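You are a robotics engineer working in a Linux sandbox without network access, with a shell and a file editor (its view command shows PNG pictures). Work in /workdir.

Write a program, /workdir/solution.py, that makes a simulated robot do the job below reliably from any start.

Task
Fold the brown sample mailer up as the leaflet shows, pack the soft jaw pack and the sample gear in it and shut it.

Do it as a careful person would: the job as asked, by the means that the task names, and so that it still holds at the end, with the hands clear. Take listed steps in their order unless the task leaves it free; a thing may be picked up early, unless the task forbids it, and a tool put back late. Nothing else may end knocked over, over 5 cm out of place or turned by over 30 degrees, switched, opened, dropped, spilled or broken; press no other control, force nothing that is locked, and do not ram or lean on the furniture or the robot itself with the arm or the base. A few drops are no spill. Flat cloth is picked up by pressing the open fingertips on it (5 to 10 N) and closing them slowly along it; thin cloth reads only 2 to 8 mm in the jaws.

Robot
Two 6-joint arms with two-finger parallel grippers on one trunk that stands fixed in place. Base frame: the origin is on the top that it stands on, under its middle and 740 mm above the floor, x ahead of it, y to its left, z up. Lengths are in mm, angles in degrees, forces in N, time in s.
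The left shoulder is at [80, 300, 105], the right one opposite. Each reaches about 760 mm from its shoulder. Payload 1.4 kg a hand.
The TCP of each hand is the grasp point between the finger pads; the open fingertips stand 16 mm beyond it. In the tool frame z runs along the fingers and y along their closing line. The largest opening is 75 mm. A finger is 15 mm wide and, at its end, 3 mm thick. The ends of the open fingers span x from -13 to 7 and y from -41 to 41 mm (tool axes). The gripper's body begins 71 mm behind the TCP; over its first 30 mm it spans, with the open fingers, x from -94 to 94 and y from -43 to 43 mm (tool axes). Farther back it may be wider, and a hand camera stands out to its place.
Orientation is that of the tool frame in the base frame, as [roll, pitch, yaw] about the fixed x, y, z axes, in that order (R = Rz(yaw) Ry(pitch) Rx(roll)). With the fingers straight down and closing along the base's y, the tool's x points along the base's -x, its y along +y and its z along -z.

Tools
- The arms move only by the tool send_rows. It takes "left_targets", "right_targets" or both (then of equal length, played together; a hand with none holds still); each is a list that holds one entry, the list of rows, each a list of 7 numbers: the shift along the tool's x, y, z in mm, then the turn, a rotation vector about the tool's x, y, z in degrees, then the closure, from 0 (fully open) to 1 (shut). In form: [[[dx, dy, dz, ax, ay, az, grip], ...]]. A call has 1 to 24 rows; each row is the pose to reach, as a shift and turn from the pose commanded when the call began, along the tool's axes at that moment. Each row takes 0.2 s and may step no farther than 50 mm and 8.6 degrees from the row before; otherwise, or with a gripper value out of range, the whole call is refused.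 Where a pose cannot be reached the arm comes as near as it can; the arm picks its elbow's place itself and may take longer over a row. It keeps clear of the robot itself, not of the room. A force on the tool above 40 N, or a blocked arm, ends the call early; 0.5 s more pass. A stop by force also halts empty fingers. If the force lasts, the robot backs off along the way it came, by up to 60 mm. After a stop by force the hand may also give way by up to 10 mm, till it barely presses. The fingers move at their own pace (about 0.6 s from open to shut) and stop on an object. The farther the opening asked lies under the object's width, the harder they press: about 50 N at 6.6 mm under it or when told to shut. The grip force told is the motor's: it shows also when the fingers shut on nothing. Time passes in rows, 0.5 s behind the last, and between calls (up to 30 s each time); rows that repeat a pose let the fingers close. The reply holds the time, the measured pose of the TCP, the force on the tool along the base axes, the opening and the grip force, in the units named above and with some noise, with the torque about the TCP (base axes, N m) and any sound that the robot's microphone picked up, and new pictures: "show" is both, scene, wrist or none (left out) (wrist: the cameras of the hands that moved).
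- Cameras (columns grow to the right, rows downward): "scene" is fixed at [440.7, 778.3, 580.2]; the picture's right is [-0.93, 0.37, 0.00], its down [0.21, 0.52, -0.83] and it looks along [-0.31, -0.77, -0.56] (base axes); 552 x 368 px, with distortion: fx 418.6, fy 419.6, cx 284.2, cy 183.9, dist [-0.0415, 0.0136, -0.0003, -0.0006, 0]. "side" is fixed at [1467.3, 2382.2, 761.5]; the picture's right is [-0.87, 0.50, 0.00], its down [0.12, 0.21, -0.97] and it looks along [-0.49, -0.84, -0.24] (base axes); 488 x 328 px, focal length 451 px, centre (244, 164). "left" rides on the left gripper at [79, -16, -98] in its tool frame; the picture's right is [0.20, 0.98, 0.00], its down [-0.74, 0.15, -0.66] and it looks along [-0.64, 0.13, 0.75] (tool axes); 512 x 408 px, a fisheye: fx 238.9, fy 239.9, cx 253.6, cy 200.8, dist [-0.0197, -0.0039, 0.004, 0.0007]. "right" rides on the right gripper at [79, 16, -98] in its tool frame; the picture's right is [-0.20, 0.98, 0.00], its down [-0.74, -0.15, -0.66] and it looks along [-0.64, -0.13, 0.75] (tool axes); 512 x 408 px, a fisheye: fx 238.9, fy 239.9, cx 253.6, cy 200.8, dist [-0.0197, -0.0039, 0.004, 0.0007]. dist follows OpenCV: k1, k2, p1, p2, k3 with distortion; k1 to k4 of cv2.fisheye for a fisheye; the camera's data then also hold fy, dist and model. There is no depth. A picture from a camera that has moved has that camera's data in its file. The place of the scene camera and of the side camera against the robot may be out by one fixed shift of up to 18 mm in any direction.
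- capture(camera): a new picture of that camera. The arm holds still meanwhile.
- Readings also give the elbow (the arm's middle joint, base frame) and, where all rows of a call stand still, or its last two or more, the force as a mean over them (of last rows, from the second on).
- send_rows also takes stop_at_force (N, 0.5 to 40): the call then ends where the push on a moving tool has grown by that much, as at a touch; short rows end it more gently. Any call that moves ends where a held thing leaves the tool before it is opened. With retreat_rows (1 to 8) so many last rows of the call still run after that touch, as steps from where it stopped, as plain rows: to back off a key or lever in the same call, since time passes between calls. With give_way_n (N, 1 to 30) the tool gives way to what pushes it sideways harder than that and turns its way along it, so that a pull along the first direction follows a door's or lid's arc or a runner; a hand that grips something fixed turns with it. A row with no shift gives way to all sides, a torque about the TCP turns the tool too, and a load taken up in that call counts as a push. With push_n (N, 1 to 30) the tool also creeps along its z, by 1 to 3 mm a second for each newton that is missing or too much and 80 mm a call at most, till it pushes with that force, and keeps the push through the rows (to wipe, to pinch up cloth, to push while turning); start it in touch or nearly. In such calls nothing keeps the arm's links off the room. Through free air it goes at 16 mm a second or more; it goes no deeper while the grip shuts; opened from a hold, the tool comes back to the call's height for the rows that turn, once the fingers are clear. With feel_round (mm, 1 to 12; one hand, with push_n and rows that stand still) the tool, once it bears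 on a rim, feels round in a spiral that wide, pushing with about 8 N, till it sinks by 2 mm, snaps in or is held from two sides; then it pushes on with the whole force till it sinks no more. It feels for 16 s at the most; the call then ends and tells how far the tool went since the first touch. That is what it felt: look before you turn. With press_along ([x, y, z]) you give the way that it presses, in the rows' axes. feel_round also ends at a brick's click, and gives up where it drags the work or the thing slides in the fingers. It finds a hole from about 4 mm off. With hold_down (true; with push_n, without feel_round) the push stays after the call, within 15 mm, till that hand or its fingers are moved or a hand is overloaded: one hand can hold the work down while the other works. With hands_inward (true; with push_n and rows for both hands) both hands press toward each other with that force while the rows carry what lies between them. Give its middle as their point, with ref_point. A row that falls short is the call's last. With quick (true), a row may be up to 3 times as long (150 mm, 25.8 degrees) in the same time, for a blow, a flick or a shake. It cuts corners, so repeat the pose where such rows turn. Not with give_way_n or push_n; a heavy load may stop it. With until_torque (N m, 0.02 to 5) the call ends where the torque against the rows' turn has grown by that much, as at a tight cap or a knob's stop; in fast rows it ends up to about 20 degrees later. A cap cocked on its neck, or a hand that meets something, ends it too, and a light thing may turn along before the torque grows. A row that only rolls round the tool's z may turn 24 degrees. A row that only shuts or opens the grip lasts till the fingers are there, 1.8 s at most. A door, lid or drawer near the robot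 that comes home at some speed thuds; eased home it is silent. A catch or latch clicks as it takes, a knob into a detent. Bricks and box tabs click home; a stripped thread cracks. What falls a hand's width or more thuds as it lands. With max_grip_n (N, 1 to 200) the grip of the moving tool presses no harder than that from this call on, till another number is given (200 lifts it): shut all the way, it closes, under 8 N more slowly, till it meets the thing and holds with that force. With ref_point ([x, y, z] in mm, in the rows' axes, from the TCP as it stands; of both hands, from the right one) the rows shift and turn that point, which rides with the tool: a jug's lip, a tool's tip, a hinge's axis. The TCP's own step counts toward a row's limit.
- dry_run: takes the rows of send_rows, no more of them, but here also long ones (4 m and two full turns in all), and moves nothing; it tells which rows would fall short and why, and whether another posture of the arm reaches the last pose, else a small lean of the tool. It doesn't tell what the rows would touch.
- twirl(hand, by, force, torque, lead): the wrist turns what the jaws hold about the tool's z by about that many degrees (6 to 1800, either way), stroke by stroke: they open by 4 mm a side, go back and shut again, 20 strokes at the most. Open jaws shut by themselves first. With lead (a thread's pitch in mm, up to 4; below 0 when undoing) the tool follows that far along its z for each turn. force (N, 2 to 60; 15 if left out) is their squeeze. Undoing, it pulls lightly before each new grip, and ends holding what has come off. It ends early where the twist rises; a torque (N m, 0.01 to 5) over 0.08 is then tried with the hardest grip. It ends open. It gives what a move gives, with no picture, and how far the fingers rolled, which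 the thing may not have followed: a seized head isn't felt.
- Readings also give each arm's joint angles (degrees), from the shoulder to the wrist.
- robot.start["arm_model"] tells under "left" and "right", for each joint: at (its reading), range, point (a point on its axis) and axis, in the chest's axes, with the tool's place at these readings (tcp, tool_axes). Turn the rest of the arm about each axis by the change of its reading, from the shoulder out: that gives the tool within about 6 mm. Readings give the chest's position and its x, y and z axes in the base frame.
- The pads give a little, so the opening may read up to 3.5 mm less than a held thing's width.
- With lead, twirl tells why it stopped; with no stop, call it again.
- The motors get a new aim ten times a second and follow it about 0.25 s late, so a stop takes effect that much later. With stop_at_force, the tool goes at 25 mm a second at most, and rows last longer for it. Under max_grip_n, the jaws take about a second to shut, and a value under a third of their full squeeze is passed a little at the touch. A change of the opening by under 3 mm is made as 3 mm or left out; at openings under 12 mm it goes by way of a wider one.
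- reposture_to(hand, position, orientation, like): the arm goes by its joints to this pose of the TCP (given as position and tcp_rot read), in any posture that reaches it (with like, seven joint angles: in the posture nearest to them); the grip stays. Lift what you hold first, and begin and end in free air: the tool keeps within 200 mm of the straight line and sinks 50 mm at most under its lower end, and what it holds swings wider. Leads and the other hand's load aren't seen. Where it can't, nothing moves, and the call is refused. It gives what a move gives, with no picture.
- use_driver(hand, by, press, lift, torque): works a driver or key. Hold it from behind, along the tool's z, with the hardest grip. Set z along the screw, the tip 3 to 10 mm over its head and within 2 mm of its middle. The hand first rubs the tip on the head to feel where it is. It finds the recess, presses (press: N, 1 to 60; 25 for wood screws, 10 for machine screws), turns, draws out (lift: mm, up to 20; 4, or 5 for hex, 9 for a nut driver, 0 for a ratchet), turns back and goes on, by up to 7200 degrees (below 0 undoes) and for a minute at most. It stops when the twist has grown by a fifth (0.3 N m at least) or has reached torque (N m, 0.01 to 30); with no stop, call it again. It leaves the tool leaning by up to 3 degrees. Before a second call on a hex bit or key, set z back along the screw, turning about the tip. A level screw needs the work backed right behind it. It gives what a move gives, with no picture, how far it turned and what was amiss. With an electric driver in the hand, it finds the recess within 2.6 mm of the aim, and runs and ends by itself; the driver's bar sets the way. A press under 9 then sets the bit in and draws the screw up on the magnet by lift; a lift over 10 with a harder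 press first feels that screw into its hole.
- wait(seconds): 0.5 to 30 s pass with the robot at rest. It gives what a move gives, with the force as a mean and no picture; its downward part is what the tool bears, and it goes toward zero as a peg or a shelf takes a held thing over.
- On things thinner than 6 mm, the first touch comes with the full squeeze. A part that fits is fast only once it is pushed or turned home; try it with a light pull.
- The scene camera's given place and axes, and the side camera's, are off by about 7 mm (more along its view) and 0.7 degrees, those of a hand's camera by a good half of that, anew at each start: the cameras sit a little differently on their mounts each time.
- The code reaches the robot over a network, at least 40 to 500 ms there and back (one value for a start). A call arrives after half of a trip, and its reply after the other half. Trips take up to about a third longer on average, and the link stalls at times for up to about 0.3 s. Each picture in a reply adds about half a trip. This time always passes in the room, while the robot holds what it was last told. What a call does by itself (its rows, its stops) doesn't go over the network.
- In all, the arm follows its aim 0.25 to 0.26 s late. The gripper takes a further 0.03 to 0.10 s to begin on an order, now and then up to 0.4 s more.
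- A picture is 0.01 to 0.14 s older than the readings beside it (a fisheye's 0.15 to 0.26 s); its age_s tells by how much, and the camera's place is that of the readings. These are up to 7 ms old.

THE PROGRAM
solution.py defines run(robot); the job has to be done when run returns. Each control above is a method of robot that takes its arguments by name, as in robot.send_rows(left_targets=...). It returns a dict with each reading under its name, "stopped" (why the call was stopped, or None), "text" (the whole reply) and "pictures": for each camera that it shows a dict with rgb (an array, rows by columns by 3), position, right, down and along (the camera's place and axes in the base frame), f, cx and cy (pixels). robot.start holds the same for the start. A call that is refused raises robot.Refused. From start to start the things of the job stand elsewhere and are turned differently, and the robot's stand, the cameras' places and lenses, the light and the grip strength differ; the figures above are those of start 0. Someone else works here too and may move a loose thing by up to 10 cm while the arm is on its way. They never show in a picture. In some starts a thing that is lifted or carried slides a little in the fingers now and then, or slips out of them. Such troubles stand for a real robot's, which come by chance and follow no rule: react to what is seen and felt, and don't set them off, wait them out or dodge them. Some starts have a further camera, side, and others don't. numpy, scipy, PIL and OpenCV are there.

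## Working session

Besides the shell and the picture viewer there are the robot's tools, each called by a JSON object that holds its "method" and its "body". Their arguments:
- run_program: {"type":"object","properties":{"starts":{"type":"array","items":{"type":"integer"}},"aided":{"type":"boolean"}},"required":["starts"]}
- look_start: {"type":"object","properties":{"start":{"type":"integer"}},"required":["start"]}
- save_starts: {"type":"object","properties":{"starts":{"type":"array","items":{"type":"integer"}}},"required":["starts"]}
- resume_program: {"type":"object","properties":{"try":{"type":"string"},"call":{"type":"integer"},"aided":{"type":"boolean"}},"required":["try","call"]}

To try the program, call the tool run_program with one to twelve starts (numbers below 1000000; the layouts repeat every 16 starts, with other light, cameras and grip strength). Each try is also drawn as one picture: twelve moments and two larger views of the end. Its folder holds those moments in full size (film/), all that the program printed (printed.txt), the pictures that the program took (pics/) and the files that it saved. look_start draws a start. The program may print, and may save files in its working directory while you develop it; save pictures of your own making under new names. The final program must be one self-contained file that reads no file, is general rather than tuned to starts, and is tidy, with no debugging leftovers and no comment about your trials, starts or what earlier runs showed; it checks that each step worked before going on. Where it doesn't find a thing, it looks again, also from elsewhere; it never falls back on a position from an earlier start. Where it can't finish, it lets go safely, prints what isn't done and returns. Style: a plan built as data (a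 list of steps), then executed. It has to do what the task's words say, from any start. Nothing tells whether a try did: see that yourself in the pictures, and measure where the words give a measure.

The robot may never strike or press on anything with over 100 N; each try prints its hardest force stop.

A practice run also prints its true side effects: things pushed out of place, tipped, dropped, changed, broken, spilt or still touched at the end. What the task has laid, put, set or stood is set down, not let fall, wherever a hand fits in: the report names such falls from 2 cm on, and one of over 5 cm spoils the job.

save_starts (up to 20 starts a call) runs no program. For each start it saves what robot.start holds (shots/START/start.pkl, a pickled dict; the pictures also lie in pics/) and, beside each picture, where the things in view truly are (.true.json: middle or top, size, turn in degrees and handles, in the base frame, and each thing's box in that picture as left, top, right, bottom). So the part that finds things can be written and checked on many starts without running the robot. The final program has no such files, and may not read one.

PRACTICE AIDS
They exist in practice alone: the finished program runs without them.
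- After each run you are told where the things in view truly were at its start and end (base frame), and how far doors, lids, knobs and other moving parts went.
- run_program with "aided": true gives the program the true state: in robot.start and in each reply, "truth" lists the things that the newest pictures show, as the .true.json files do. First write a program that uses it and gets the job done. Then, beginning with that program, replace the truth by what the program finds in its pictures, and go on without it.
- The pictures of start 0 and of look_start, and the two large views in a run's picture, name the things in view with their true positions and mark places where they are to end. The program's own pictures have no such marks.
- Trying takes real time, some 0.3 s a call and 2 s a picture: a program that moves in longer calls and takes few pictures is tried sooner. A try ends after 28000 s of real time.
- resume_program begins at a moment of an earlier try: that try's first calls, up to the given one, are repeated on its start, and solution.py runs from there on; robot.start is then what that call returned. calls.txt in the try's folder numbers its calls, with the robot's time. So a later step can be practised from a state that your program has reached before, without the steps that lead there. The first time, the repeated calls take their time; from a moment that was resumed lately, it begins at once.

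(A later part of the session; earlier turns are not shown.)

```bash
cd /workdir; ls; ls src tools; wc -l src/*.py
```

```text
__pycache__
pics
runs
shots
solution.py
src
start0
tools
src:
belief.py
cam.py
dbg.py
dev.py
e1.py
e10.py
e11.py
e2.py
e3.py
e4.py
e5.py
e6.py
e7.py
e8.py
e9.py
kin.py
model.py
ops.py
prim.py
rig.py
touch.py
track.py
track_old.py

tools:
common.py
geom.py
mk.sh
mock.py
mont.py
plan.py
show.py
   86 src/belief.py
   56 src/cam.py
   92 src/dbg.py
  141 src/dev.py
   28 src/e1.py
   13 src/e10.py
   35 src/e11.py
   27 src/e2.py
   34 src/e3.py
   30 src/e4.py
   21 src/e5.py
   30 src/e6.py
   27 src/e7.py
   31 src/e8.py
   18 src/e9.py
   73 src/kin.py
   85 src/model.py
  155 src/ops.py
   39 src/prim.py
  153 src/rig.py
   41 src/touch.py
  132 src/track.py
  139 src/track_old.py
 1486 total
```

```bash
cd /workdir; cat src/ops.py src/e10.py src/e11.py src/e9.py
```

```text
def place_at(x, y, yaw):
    return pose(rot(Z, yaw), (x, y, 0))


def raised(aim, z):
    return shifted(aim, (0, 0, z))


def backed(aim, by):
    """The aim drawn back along the fingers."""
    return Aim(aim.T @ pose(p=(0, 0, -by)), aim.width)


def spoke(deg):
    return np.array([np.cos(np.radians(deg)), 0, np.sin(np.radians(deg))])


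def park(rig, *sides):
    rig.move({s: [Aim(inv(rig.belief.mailer()) @ hand((300, 310 * SIGN[s], 120), -30 * SIGN[s], 10), rig.width[s])] for s in sides}, 40, 8, by_joints=True)


def hold(rig, s, aim, force=16):
    rig.move({s: [raised(aim, 25)]}, 35, 8, by_joints=True)
    rig.move({s: [raised(aim, 4), aim, pressing(aim, (0, 0, -force))]}, mm=10)


def let_go(rig, s, z=50):
    aim = Aim(rig.aim(s).T, rig.width[s])
    rig.move({s: [aim, raised(aim, 6), raised(aim, z)]})


def carry(rig, stops):
    """Takes the standing front wall between the fingers and slides the mailer through these places."""
    M, wall = rig.belief.mailer(), rig.belief.angles()["front"]

    def path(g, y):
        aim = mirrored(Aim(hand((57, y, 1.5) + 36 * spoke(wall), 90, 8, wall - 90), 0), g)
        return [aim] + [Aim(inv(M) @ place_at(*p) @ aim.T, 0) for p in stops]

    s, *grip = rig.choose({(s, g, y): {s: path(g, y)} for s in SIDES for g in (1, -1) for y in (-35, 35)})
    aims = path(*grip)
    print(s, grip)
    park(rig, OTHER[s])
    rig.move({s: [backed(aims[0], 55)._replace(width=30)]}, 35, 8, by_joints=True)
    rig.move({s: [aims[0]._replace(width=30)]}, max_grip_n=15)
    rig.move({s: [aims[0]] * 4})
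    rig.say("gripped", s)
    rig.move({s: aims[1:]}, 20, 6)
    rig.move({s: [aims[-1]._replace(width=30)] * 3 + [backed(aims[-1], 55)._replace(width=30)]})
    rig.belief.x[Belief.PLACE] = stops[-1]
    rig.belief.shake(3, 2)
    return s


Pinch = namedtuple("Pinch", "crease length way skew spare", defaults=[0, 7])


def pinch(P, tilt, width, down=0, lift=0, ask=None):
    """P.crease lies on a crease, x outward. One fingertip stands just behind it; the other is tilted up about it."""
    F = P.crease @ pose(rot(Y, -tilt), (-6, 0, CARD))
    span = rot(Z, P.skew) @ X * (width + 2.5)
    aim = Aim(F @ hand(span / 2, 90 * P.way + P.skew), width if ask is None else ask)
    return pressing(pressing(aim, (0, 0, -down), F[:3, 3]), F[:3, 2] * lift, moved(F, span))


def pinch_up(rig, s, P, tilt, seconds=0):
    """Pinches a flap between its edge and its crease, and tilts it up."""
    w = (P.length + 4.75) / np.cos(np.radians(P.skew))
    wide = w + P.spare
    rig.move({s: [raised(pinch(P, 12, wide), 35)]}, 35, 8, by_joints=True)
    rig.look(s)
    rig.move({s: [raised(pinch(P, -3, wide), 8)]}, mm=15, max_grip_n=9)
    rig.move({s: [pinch(P, -3, wide), pinch(P, -3, wide, 4, -3)]}, mm=5)
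    rig.picture(s); rig.say("landed", s)
    rig.move({s: [pinch(P, -3, w, 5, -3, w - 15)] * 5 + [pinch(P, -3, w, 14, -1, w - 15)]})
    rig.picture(s); rig.say("pinched", s)
    rig.move({s: [pinch(P, tilt, w - tilt / 20, 14, 3, w - 15)]}, 60, 7.9)
    rig.picture(s); rig.say("tilted", s)
    if seconds:
        rig.call("wait", seconds=seconds)
        rig.picture(s); rig.say("held", s)
    rig.move({s: [pinch(P, tilt, 75, 6)] * 3})
    rig.move({s: [raised(pinch(P, tilt, 75), 5), raised(pinch(P, tilt - 10, 75), 40), raised(pinch(P, 22, 75), 65)]})
    rig.picture(s); rig.say("free"); rig.cheat()


def lift_front(rig):
    def variant(y, way):
        return [pinch(Pinch(pose(p=(57, y, 0)), 61, way), tilt, 65) for tilt in (-3, 48)]

    s, y, way = rig.choose({(s, y, way): {s: variant(y, way)} for s in SIDES for y in (-70, -35, 35, 70) for way in (1, -1)})
    print(s, y, way)
    park(rig, OTHER[s])
    pinch_up(rig, s, Pinch(pose(p=(57, y, 0)), 61, way), 44)
    rig.belief.shake(2, 1)
    return s


def raise_front(rig, top=136):
    rest = rig.belief.angles()["front"]

    def push(g, angle, bearing=True):
        p = (57, -50, 1.5) + np.interp(angle, [60, 110], [60, 54]) * spoke(angle) + 1.5 * spoke(angle - 90)
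        p[2] -= np.interp(angle, [60, 110], [10, -2])
        aim = Aim(hand(p, 90, np.interp(angle, [60, 130], [28, 20])) @ pose(p=(0, 37.5, 0)), 75)
        force = (0.1 + (angle - rest) / 35) * spoke(angle + 90) - np.interp(angle, [20, 55], [4.5, 0]) * spoke(angle)
        return mirrored(pressing(aim, force * bearing, p), g)

    holder = Aim(hand((-45, 62, 3), -90, 30), 75)
    s = rig.choose({s: {s: [push(-SIGN[s], a) for a in (20, 90, top)], OTHER[s]: [mirrored(holder, -SIGN[s])]} for s in SIDES})
    g = -SIGN[s]
    print(s)
    park(rig, OTHER[s])
    rig.move({s: [shifted(push(g, rest - 3, False), (15, 0, 50))]}, 35, 8, by_joints=True)
    rig.look(s)
    hold(rig, OTHER[s], mirrored(holder, g), 18)
    rig.move({s: [shifted(push(g, rest - 3, False), (12, 0, 0))]}, mm=20)
    rig.move({s: [push(g, a) for a in (rest, *np.arange(rest, top, 10), top)]}, mm=10)
    rig.call("wait", seconds=5)
    rig.picture(s); rig.say("held", s)
    back = [push(g, a, False) for a in np.arange(top, 65, -12)]
    rig.move({s: back + [shifted(back[-1], (12, 0, 0)), shifted(back[-1], (12, 0, 45))]}, mm=20)
    let_go(rig, OTHER[s], 70)
    rig.picture(s); rig.say("free"); rig.cheat()
    rig.belief.shake(3, 2)
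    return s


def raise_back(rig, top=137, y=-55):
    def push(angle, bearing=True):
        lean = 90 - np.interp(angle, [47, 70, 90, 138], [14, 26, 38, 52])
        return touch({"back": angle}, "back", (-111, y), (-90, 0, lean), rests={"back": 0} if bearing else None)

    def rod(x, z, slope):
        return Aim(hand((x, y, z), -90, 0, 90 - slope), 0)

    rig.move({"right": [rod(-300, 50, 45)]}, 35, 8, by_joints=True)
    rig.look("right")
    hold(rig, "left", Aim(hand((18, y, 3), -90, 0, -27), 0))
    rig.move({"right": [rod(-296, 8, 36), rod(-288, 3, 36), rod(-268, 3, 36)]}, 12)
    rig.picture("right"); rig.say("under", "right")
    rig.move({"right": [rod(-258, 35, 25), rod(-238, 70, 16)]}, 12)
    rig.picture("right"); rig.say("up", "right")
    rig.move({"right": [rod(-190, 70, 14), rod(-150, 58, 13), rod(-115, 46, 13)]}, 15)
    rig.picture("right"); rig.say("entered", "right")
    rig.move({"right": [push(a) for a in np.linspace(47, 90, 5)]}, mm=10)
    rig.picture("right"); rig.say("90", "right")
    rig.move({"right": [push(a) for a in np.linspace(90, top, 6)]}, mm=10)
    rig.call("wait", seconds=5)
    rig.picture("right"); rig.say("held", "right")
    back = [push(a, False) for a in np.linspace(top, 72, 6)]
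    rig.move({"right": back + [shifted(back[-1], (-60, 0, 20)), rod(-220, 120, 60)]}, mm=20)
    let_go(rig, "left", 70)
    rig.picture("right"); rig.say("free"); rig.cheat()
    rig.belief.shake(3, 2)
def run(robot):
    r = Probe.resume(robot, "021", "p1")
    try:
        r.move({"left": [raised(r.aim("left"), 25)]})
        pinch_up(r, "left", Pinch(pose(rot(Z, 180), (-228, 45, 0)), 56, -1), 44)
        r.relook("left")
        if r.belief.angles()["tuck"] < 10: return
        r.mark("pinched")
        r.move({"left": [Aim(hand((18, -55, 100), -90, 0, -10), 0)]})
        raise_back(r); r.relook("right")
        r.mark("back")
    finally:
        r.save()
def run(robot):
    r = Probe.resume(robot, "021", "p1")
    try:
        park(r, "left"); s = "right"
        P = Pinch(pose(rot(Z, 180), (-228, -35, 0)), 55, 1)
        w = P.length + 4.75; wide = w + 6
        for grip, first, then, off in ((9, 5, 14, 0), (9, 12, 14, 0), (9, 17, 17, 0), (6, 12, 14, 0), (6, 17, 17, 0), (9, 12, 14, 4)):
            Q = P._replace(crease=P.crease @ pose(p=(off, 0, 0))); v = w - off
            r.move({s: [raised(pinch(Q, 0, wide), 35)]}, 35, 8, by_joints=True)
            r.belief.shake(2, 1); r.look(s)
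            r.move({s: [raised(pinch(Q, -3, v + 5), 8)]}, mm=15, max_grip_n=grip)
            r.move({s: [pinch(Q, -3, v + 5), pinch(Q, -3, v + 5, first, -3)]}, mm=5)
            r.move({s: [pinch(Q, -3, v, first, -3, v - 15)] * 5 + [pinch(Q, -3, v, then, -1, v - 15)]})
            T = r.tips(s); W = r.last[s + "_gripper_width"]
            o = f"{grip, first, then, off}: near {T[0, 3] + W / 2:.1f} far {T[0, 3] - W / 2:.1f} z{moved(T, [(0, W / 2, 0), (0, -W / 2, 0)])[:, 2]} gf {r.last[s + '_grasp_force']} N {r.last[s + '_contact_force'][2]}"
            r.move({s: [pinch(Q, 10, v, then, 1, v - 15)]}, 60, 5)
            r.picture(s); print(o, "->", r.last[s + "_gripper_width"], r.last[s + '_grasp_force'], r.folds())
            r.move({s: [pinch(Q, 5, 75, 6)] * 3 + [raised(pinch(Q, 5, 75), 20)]})
            r.picture(s); r.cheat()
        r.move({s: [raised(pinch(P, 0, 75), 35)]}); r.belief.shake(2, 1); r.look(s)
        H = Aim(hand((-130, 10, 3), -90, 0, -25), 0)
        for n, lean in ((4, 8), (7, 8), (7, 20), (4, 20)):
            def B(a, n=0, down=0, out=0):
                p = np.array([-228, 10, 0]) + (55 + out) * spoke(180 - a)
                return pressing(Aim(hand(p, -90, 0, lean) @ pose(p=(0, 25, 0)), 50), -n * spoke(180 - a) - down * Z, p)
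            r.move({s: [raised(B(0, out=8), 30)]})
            hold(r, "left", pressing(H, (-n / 2, 0, 0))._replace(load=np.zeros((2, 3))), 18)
            r.move({s: [B(0, out=8), B(0, 0, 3, 8), B(0, 0, 3), B(0, n, 3)]}, mm=4)
            r.say(f"butt {n, lean}", s)
            r.move({s: [B(0, n), B(6, n), B(14, n)]}, mm=4)
            r.picture(s); r.say("  up", s)
            r.move({s: [B(14), B(10, out=12), raised(B(10, out=12), 25)]})
            let_go(r, "left", 20); r.picture(s); r.cheat(); r.belief.shake(3, 1); r.look(s)
    finally:
        r.save()
def run(robot):
    r = Probe(robot)
    try:
        r.begin(); r.calibrate()
        r.mark("cal")
        s = lift_front(r)
        s = raise_front(r); r.relook(s)
        r.mark("front")
        s = carry(r, [(285, 35, r.belief.x[38]), (285, 35, 90), (260, 100, 90)]); r.relook(s)
        r.mark("p1")
        pinch_up(r, "left", pose(rot(Z, 180), (-57, -102, 0)), 58.5, 1, 56, spare=5, seconds=4)
        r.relook("left")
        r.mark("pinched")
        if r.belief.angles()["back"] < 20: return
        raise_back(r); r.relook("left")
        r.mark("back")
    finally:
        r.save()
```

```bash
cd /workdir; cat src/rig.py src/dbg.py src/touch.py
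```

```text
from collections import namedtuple

STIFFNESS = np.array([80, 80, 80, 10, 10, 10.0])
FRICTION = np.array([0.2, 0.4, 0.4, 0.3, 0.3, 0.35])

# In the mailer's frame: the pose of the point between the fingertips, the opening, the force (N) and the torque (N m) to press with.
Aim = namedtuple("Aim", "T width load", defaults=[np.zeros((2, 3))])


class Trouble(Exception):
    pass


def between(A, B, t):
    turn = Rot.from_matrix(A[:3, :3].T @ B[:3, :3]).as_rotvec()
    return pose(A[:3, :3] @ Rot.from_rotvec(turn * t).as_matrix(), A[:3, 3] + (B[:3, 3] - A[:3, 3]) * t)


def apart(A, B):
    d = difference(A, B)
    return np.linalg.norm(d[:3]), np.linalg.norm(d[3:])


def hand(p, yaw, ahead=0.0, aside=0.0):
    """Fingertips at p, the camera looking along yaw; the fingers lean ahead, then to their left."""
    return pose(rot(Z, yaw) @ rot(X, aside) @ rot(Y, 180 - ahead), p)


def pressing(aim, force, at=None):
    """The aim with a further force, which acts at a point or else between the fingertips."""
    lever = np.zeros(3) if at is None else np.asarray(at) - aim.T[:3, 3]
    return aim._replace(load=aim.load + [force, np.cross(lever, force) / 1000])


def shifted(aim, by):
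    return aim._replace(T=pose(p=by) @ aim.T)


class Rig:
    """Moves the fingertips to true places in the mailer's frame, and keeps the belief up to date."""

    def __init__(self, robot):
        self.robot, self.last = robot, dict(robot.start)
        self.belief = Belief({s: inv(self.reading(s)) @ Cam(robot.start["pictures"][s]).T for s in SIDES})
        self.width = {s: self.last[s + "_gripper_width"] for s in SIDES}
        self.sent, self.goal, self.load, self.drag = {}, {}, {}, {}
        for s in SIDES:
            self.reset(s)

    def call(self, name, **args):
        reply = getattr(self.robot, name)(**args)
        self.last.update(reply)
        return reply

    def reading(self, s):
        return from_rpy(self.last[s + "_position"], self.last[s + "_tcp_rot"])

    def joints(self, s):
        return ik(s, self.reading(s))

    def tips(self, s):
        """Where the point between the fingertips is now, in the mailer's frame."""
        return inv(self.belief.mailer()) @ self.belief.tool(s, self.joints(s)) @ TIP

    def reset(self, s):
        """Makes the pose that the arm is in its commanded pose."""
        self.sent[s], self.goal[s] = self.reading(s), self.joints(s)
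        self.load[s], self.drag[s] = np.zeros((2, 3)), np.zeros(6)
        self.call("reposture_to", hand=s, position=self.sent[s][:3, 3].tolist(), orientation=rpy(self.sent[s]).tolist())

    def solve(self, s, T):
        q = self.belief.joints(s, self.belief.mailer() @ T @ inv(TIP))
        if q is None or (q < LO).any() or (q > HI).any():
            raise Trouble(f"the {s} hand cannot reach {T[:3, 3].round()} {q}")
        return q

    def choose(self, ways):
        """The key of the way, given as aims for each hand, that keeps farthest from the joints' limits."""
        def margin(key):
            try:
                q = np.array([self.solve(s, aim.T) for s, aims in ways[key].items() for aim in aims])
            except Trouble:
                return -99
            return np.minimum(q - LO - (0, 50, 20, 0, 15, 0), HI - q - (0, 0, 20, 0, 15, 0)).min()

        return max(ways, key=margin)

    def aim(self, s):
        M = self.belief.mailer()
        return Aim(inv(M) @ self.belief.tool(s, self.goal[s]) @ TIP, self.width[s], self.load[s] @ M[:3, :3])

    def move(self, paths, mm=25, deg=6, by_joints=False, **options):
        """Plays a list of aims for each hand, in step with each other, at so many mm and degrees a row."""
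        rows = {s: [] for s in paths}
        here = {s: self.aim(s) for s in paths}
        for k in range(max(len(p) for p in paths.values())):
            there = {s: p[min(k, len(p) - 1)] for s, p in paths.items()}
            spans = np.array([apart(here[s].T, there[s].T) for s in paths]) / (mm, deg)
            pushes = [np.linalg.norm(here[s].load - there[s].load) / 5 for s in paths]
            count = int(np.ceil(max(spans.max() * (1.3 if by_joints else 1), *pushes, 0.5)))
            for s in paths:
                a, b = here[s], there[s]
                qa, qb = self.solve(s, a.T), self.solve(s, b.T)
                for t in np.arange(1, count + 1) / count:
                    q = qa + (qb - qa) * t if by_joints else self.solve(s, between(a.T, b.T, t))
                    load = (a.load + (b.load - a.load) * t) @ self.belief.mailer()[:3, :3].T
                    rows[s].append((self.command(s, q, load), b.width))
            here = there
        return self.send(rows, **options)

    def command(self, s, q, load):
        """The pose to command so that the soft joints come to q while the fingertips press with that load."""
        self.drag[s] = np.clip(self.drag[s] + (q - self.goal[s]) / 0.5, -1, 1)
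        self.goal[s], self.load[s] = q, load
        torque = jacobian(s, q, (fk(s, q) @ TIP)[:3, 3]).T @ np.r_[load[0] / 1000, load[1]]
        return fk(s, np.clip(q + np.degrees(torque / STIFFNESS) + FRICTION * self.drag[s], LO + 0.5, HI - 0.5))

    def send(self, rows, **options):
        steps, before = {s: [] for s in rows}, dict(self.sent)
        for k in range(len(next(iter(rows.values())))):
            count = int(np.ceil(max(max(np.divide(apart(before[s], rows[s][k][0]), (140, 25) if options.get("quick") else (48, 8.4))) for s in rows) + 1e-6))
            for s in rows:
                T, width = rows[s][k]
                steps[s] += [(between(before[s], T, t), width) for t in np.arange(1, count + 1) / count]
                before[s] = T
        for k in range(0, len(next(iter(steps.values()))), 24):
            targets = {}
            for s, part in steps.items():
                part = part[k:k + 24]
                targets[s + "_targets"] = [[[*difference(self.sent[s], T).tolist(), float(np.clip(1 - w / 75, 0, 1))] for T, w in part]]
                self.sent[s], self.width[s] = part[-1]
            reply = self.call("send_rows", **targets, **options)
            if reply["stopped"] or "out of reach" in reply["text"]:
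                for s in rows:
                    self.reset(s)
                raise Trouble(reply["stopped"] or [line for line in reply["text"].split("\n") if "out of reach" in line][0])

    def grip(self, s, width, rows=2, **options):
        self.send({s: [(self.sent[s], width)] * rows}, **options)

    def picture(self, s):
        return View(self.call("capture", camera=s)["pictures"][s])

    def look(self, s, fingertips=False):
        view, width = self.picture(s), self.last[s + "_gripper_width"]
        if fingertips:
            pixels = find_fingertips(view, self.belief.mount(s), width)
            if pixels is not None:
                self.belief.see_fingertips(s, view, pixels, width)
        fit = self.belief.fit(s, self.joints(s), view)
        if fit["score"] > 0.4:
            self.belief.accept(fit)
        return fit
import pickle, copy, os
np.set_printoptions(precision=1, suppress=True, linewidth=200)
LOG = []
MARKS = {}
TRUE = {}
SWAP = {"left": "right", "right": "left"}


def my_name(n):
    n = n.replace("brown sample mailer", "").strip()
    if not n: return "M"
    w = [SWAP.get(x, x) for x in n.split() if x != "wall"]
    if "wing" in w: w = [x for x in w if x != "lid"]
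    if "tuck" in w: w = ["tuck"]
    return " ".join(w)


def short(n):
    return n if " " not in n else "".join(w[0] for w in n.split())


class Probe(Rig):
    tag = ""

    def call(self, name, **args):
        reply = Rig.call(self, name, **args)
        self.n = getattr(self, "n", 0) + 1
        self.truth(reply)
        LOG.append(dict(n=self.n, tag=self.tag, name=name, d={k: v for k, v in reply.items() if k != "arm_model"}, x=self.belief.x.copy(),
                        P=self.belief.P.copy() if reply.get("pictures") else None, sent=dict(self.sent), goal=dict(self.goal), mounts=self.belief.mounts))
        return reply

    def truth(self, reply):
        t = reply.get("truth") or []
        if isinstance(t, dict): t = t.get("things", t)
        if reply.get("pictures"):
            self.fresh = {my_name(x["name"]): x for x in t}
            TRUE.update(self.fresh)

    def folds(self, least=1.0):
        F = getattr(self, "fresh", {})
        m = F.get("M")
        return (f"M{m['centre']} {m['yaw'] - 90} t{m['tilt']} " if m else "") + " ".join(f"{short(n)}={F[n]['now']:.0f}" for n in FOLDS if n in F and abs(F[n]["now"]) >= least)

    def cheat(self):
        for n in FOLDS:
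            if n in self.fresh: self.belief.expect(n, self.fresh[n]["now"], 0.7)

    def relook(self, s):
        """takes the place from the truth roughly, then looks"""
        self.picture(s); self.cheat(); m = self.fresh["M"]; old = self.belief.x[Belief.PLACE].copy()
        self.belief.x[Belief.PLACE] = (*m["centre"][:2], old[2] + (m["yaw"] - 90 - old[2] + 90) % 180 - 90); self.belief.shake(2, 1)
        f = self.look(s); self.say(f"expected {old} seen {self.belief.x[Belief.PLACE]} score {f['score']:.2f}")

    def say(self, tag, s=None):
        o = f"{self.n} {self.last['time']:.0f}s {tag}: "
        if s:
            T = self.tips(s); A = self.aim(s).T
            o += f"{s[0]} tip{T[:3, 3]} err{T[:3, 3] - A[:3, 3]} w{self.last[s + '_gripper_width']} gf{self.last[s + '_grasp_force']} F{np.array(self.last[s + '_contact_force']) @ self.belief.mailer()[:3, :3]} Q{(100 * np.array(self.last[s + '_torque']) @ self.belief.mailer()[:3, :3]).round().astype(int)} "
        snd = [l for l in self.last["text"].split("\n") if "sound" in l or "click" in l]
        print(o + self.folds(), *snd)

    def save(self):
        pickle.dump(LOG, open("log.pkl", "wb"))
        pickle.dump(MARKS, open("marks.pkl", "wb"))

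    def mark(self, name):
        state = {k: v for k, v in self.__dict__.items() if k not in ("robot", "belief", "last")}
        MARKS[name] = copy.deepcopy((state, self.belief.__dict__, {k: v for k, v in self.last.items() if k != "pictures"}))
        print("mark", name, self.n)

    @classmethod
    def resume(cls, robot, run, name):
        import glob
        state, belief, last = pickle.load(open(glob.glob(f"/workdir/runs/{run}*/marks.pkl")[0], "rb"))[name]
        r = cls.__new__(cls)
        r.__dict__.update(state); r.robot, r.last = robot, last
        r.belief = Belief.__new__(Belief); r.belief.__dict__.update(belief)
        return r

    def begin(self):
        self.truth(self.robot.start)
        m = TRUE["M"]
        self.belief.x[Belief.PLACE] = (*m["centre"][:2], m["yaw"] - 90)

    def calibrate(self):
        for k, (x, y, z, yaw, ahead, aside) in enumerate([(30, 170, 90, 80, 15, 0), (80, 150, 70, 115, 20, 15), (-10, 160, 70, 55, 10, -20), (60, 150, 60, 90, 25, 0)]):
            M = self.belief.mailer()
            self.move({s: [Aim(inv(M) @ hand((255 + x, 0.6 * M[1, 3] + g * y, z), -g * yaw, ahead, g * aside), 75)] for s, g in SIGN.items()}, mm=40, deg=8, by_joints=True)
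            for s in SIDES:
                f = self.look(s, k in (0, 3))
                if k == 3: print("cal", s, round(f["score"], 2), f["x"][:6])
CREASE = 1.05e-3 * np.pi / 180
RISE = np.arange(0, 52, 2.0)
FINGER = np.array([(x, y, -h) for h in RISE for x in np.linspace(-5.5 - np.interp(h, [0, 16, 36, 56], [0, 13, 31, 58]), 5.5, 8)
                   for y in (0, np.interp(h, [0, 16, 36, 56], [2.5, 6, 12, 21]))])


def mirrored(aim, g):
    """The aim for the mailer's left side (g = 1), or its mirror image for the right side (g = -1)."""
    S = np.diag([1, g, 1, 1.0])
    return Aim(S @ aim.T @ S, aim.width, aim.load * [(1, g, 1), (g, 1, g)])


def crease_torque(name, angle, rest=0.0):
    """What it takes (N m) to hold a crease at an angle; it yields, but springs back in part."""
    outline = PANELS[name][3]
    return CREASE * np.linalg.norm(outline[0] - outline[-1]) * min(angle - rest, 0.42 * angle + 7)


def fold_force(frames, p, torques):
    """The least force at p that gives these torques about the creases."""
    levers = []
    for name in torques:
        _, hinge, way, _ = PANELS[name]
        levers.append(np.cross(frames[name][:3, :3] @ np.cross(way, Z), p - moved(frames[name], hinge)) / 1000)
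    J = np.array(levers)
    return np.linalg.solve(J.T @ J + 0.006 ** 2 * np.eye(3), J.T @ list(torques.values()))


def touch(angles, name, point, turn, width=0.0, lead=1, rests=None, gap=0.0):
    """The aim at which a finger bears on the outer face of a flap near a point of it, and holds it at these angles."""
    frames = folded(angles)
    T = hand(moved(frames[name], (*point, 0)), *turn)
    fingers = [FINGER * (1, lead, 1)] + [FINGER * (1, -lead, 1)] * (width == 0)
    P = moved(inv(frames[name]) @ T, np.vstack(fingers))
    P = P[depth_inside(PANELS[name][3], P[:, :2]) > -0.5]
    deepest = P[P[:, 2].argmax()]
    T = pose(p=-frames[name][:3, 2] * (deepest[2] + gap)) @ T @ pose(p=(0, -lead * width / 2, 0))
    if rests is None:
        return Aim(T, width)
    at = moved(frames[name], (*deepest[:2], 0))
    return pressing(Aim(T, width), fold_force(frames, at, {n: crease_torque(n, angles[n], rests[n]) for n in rests}), at)
```

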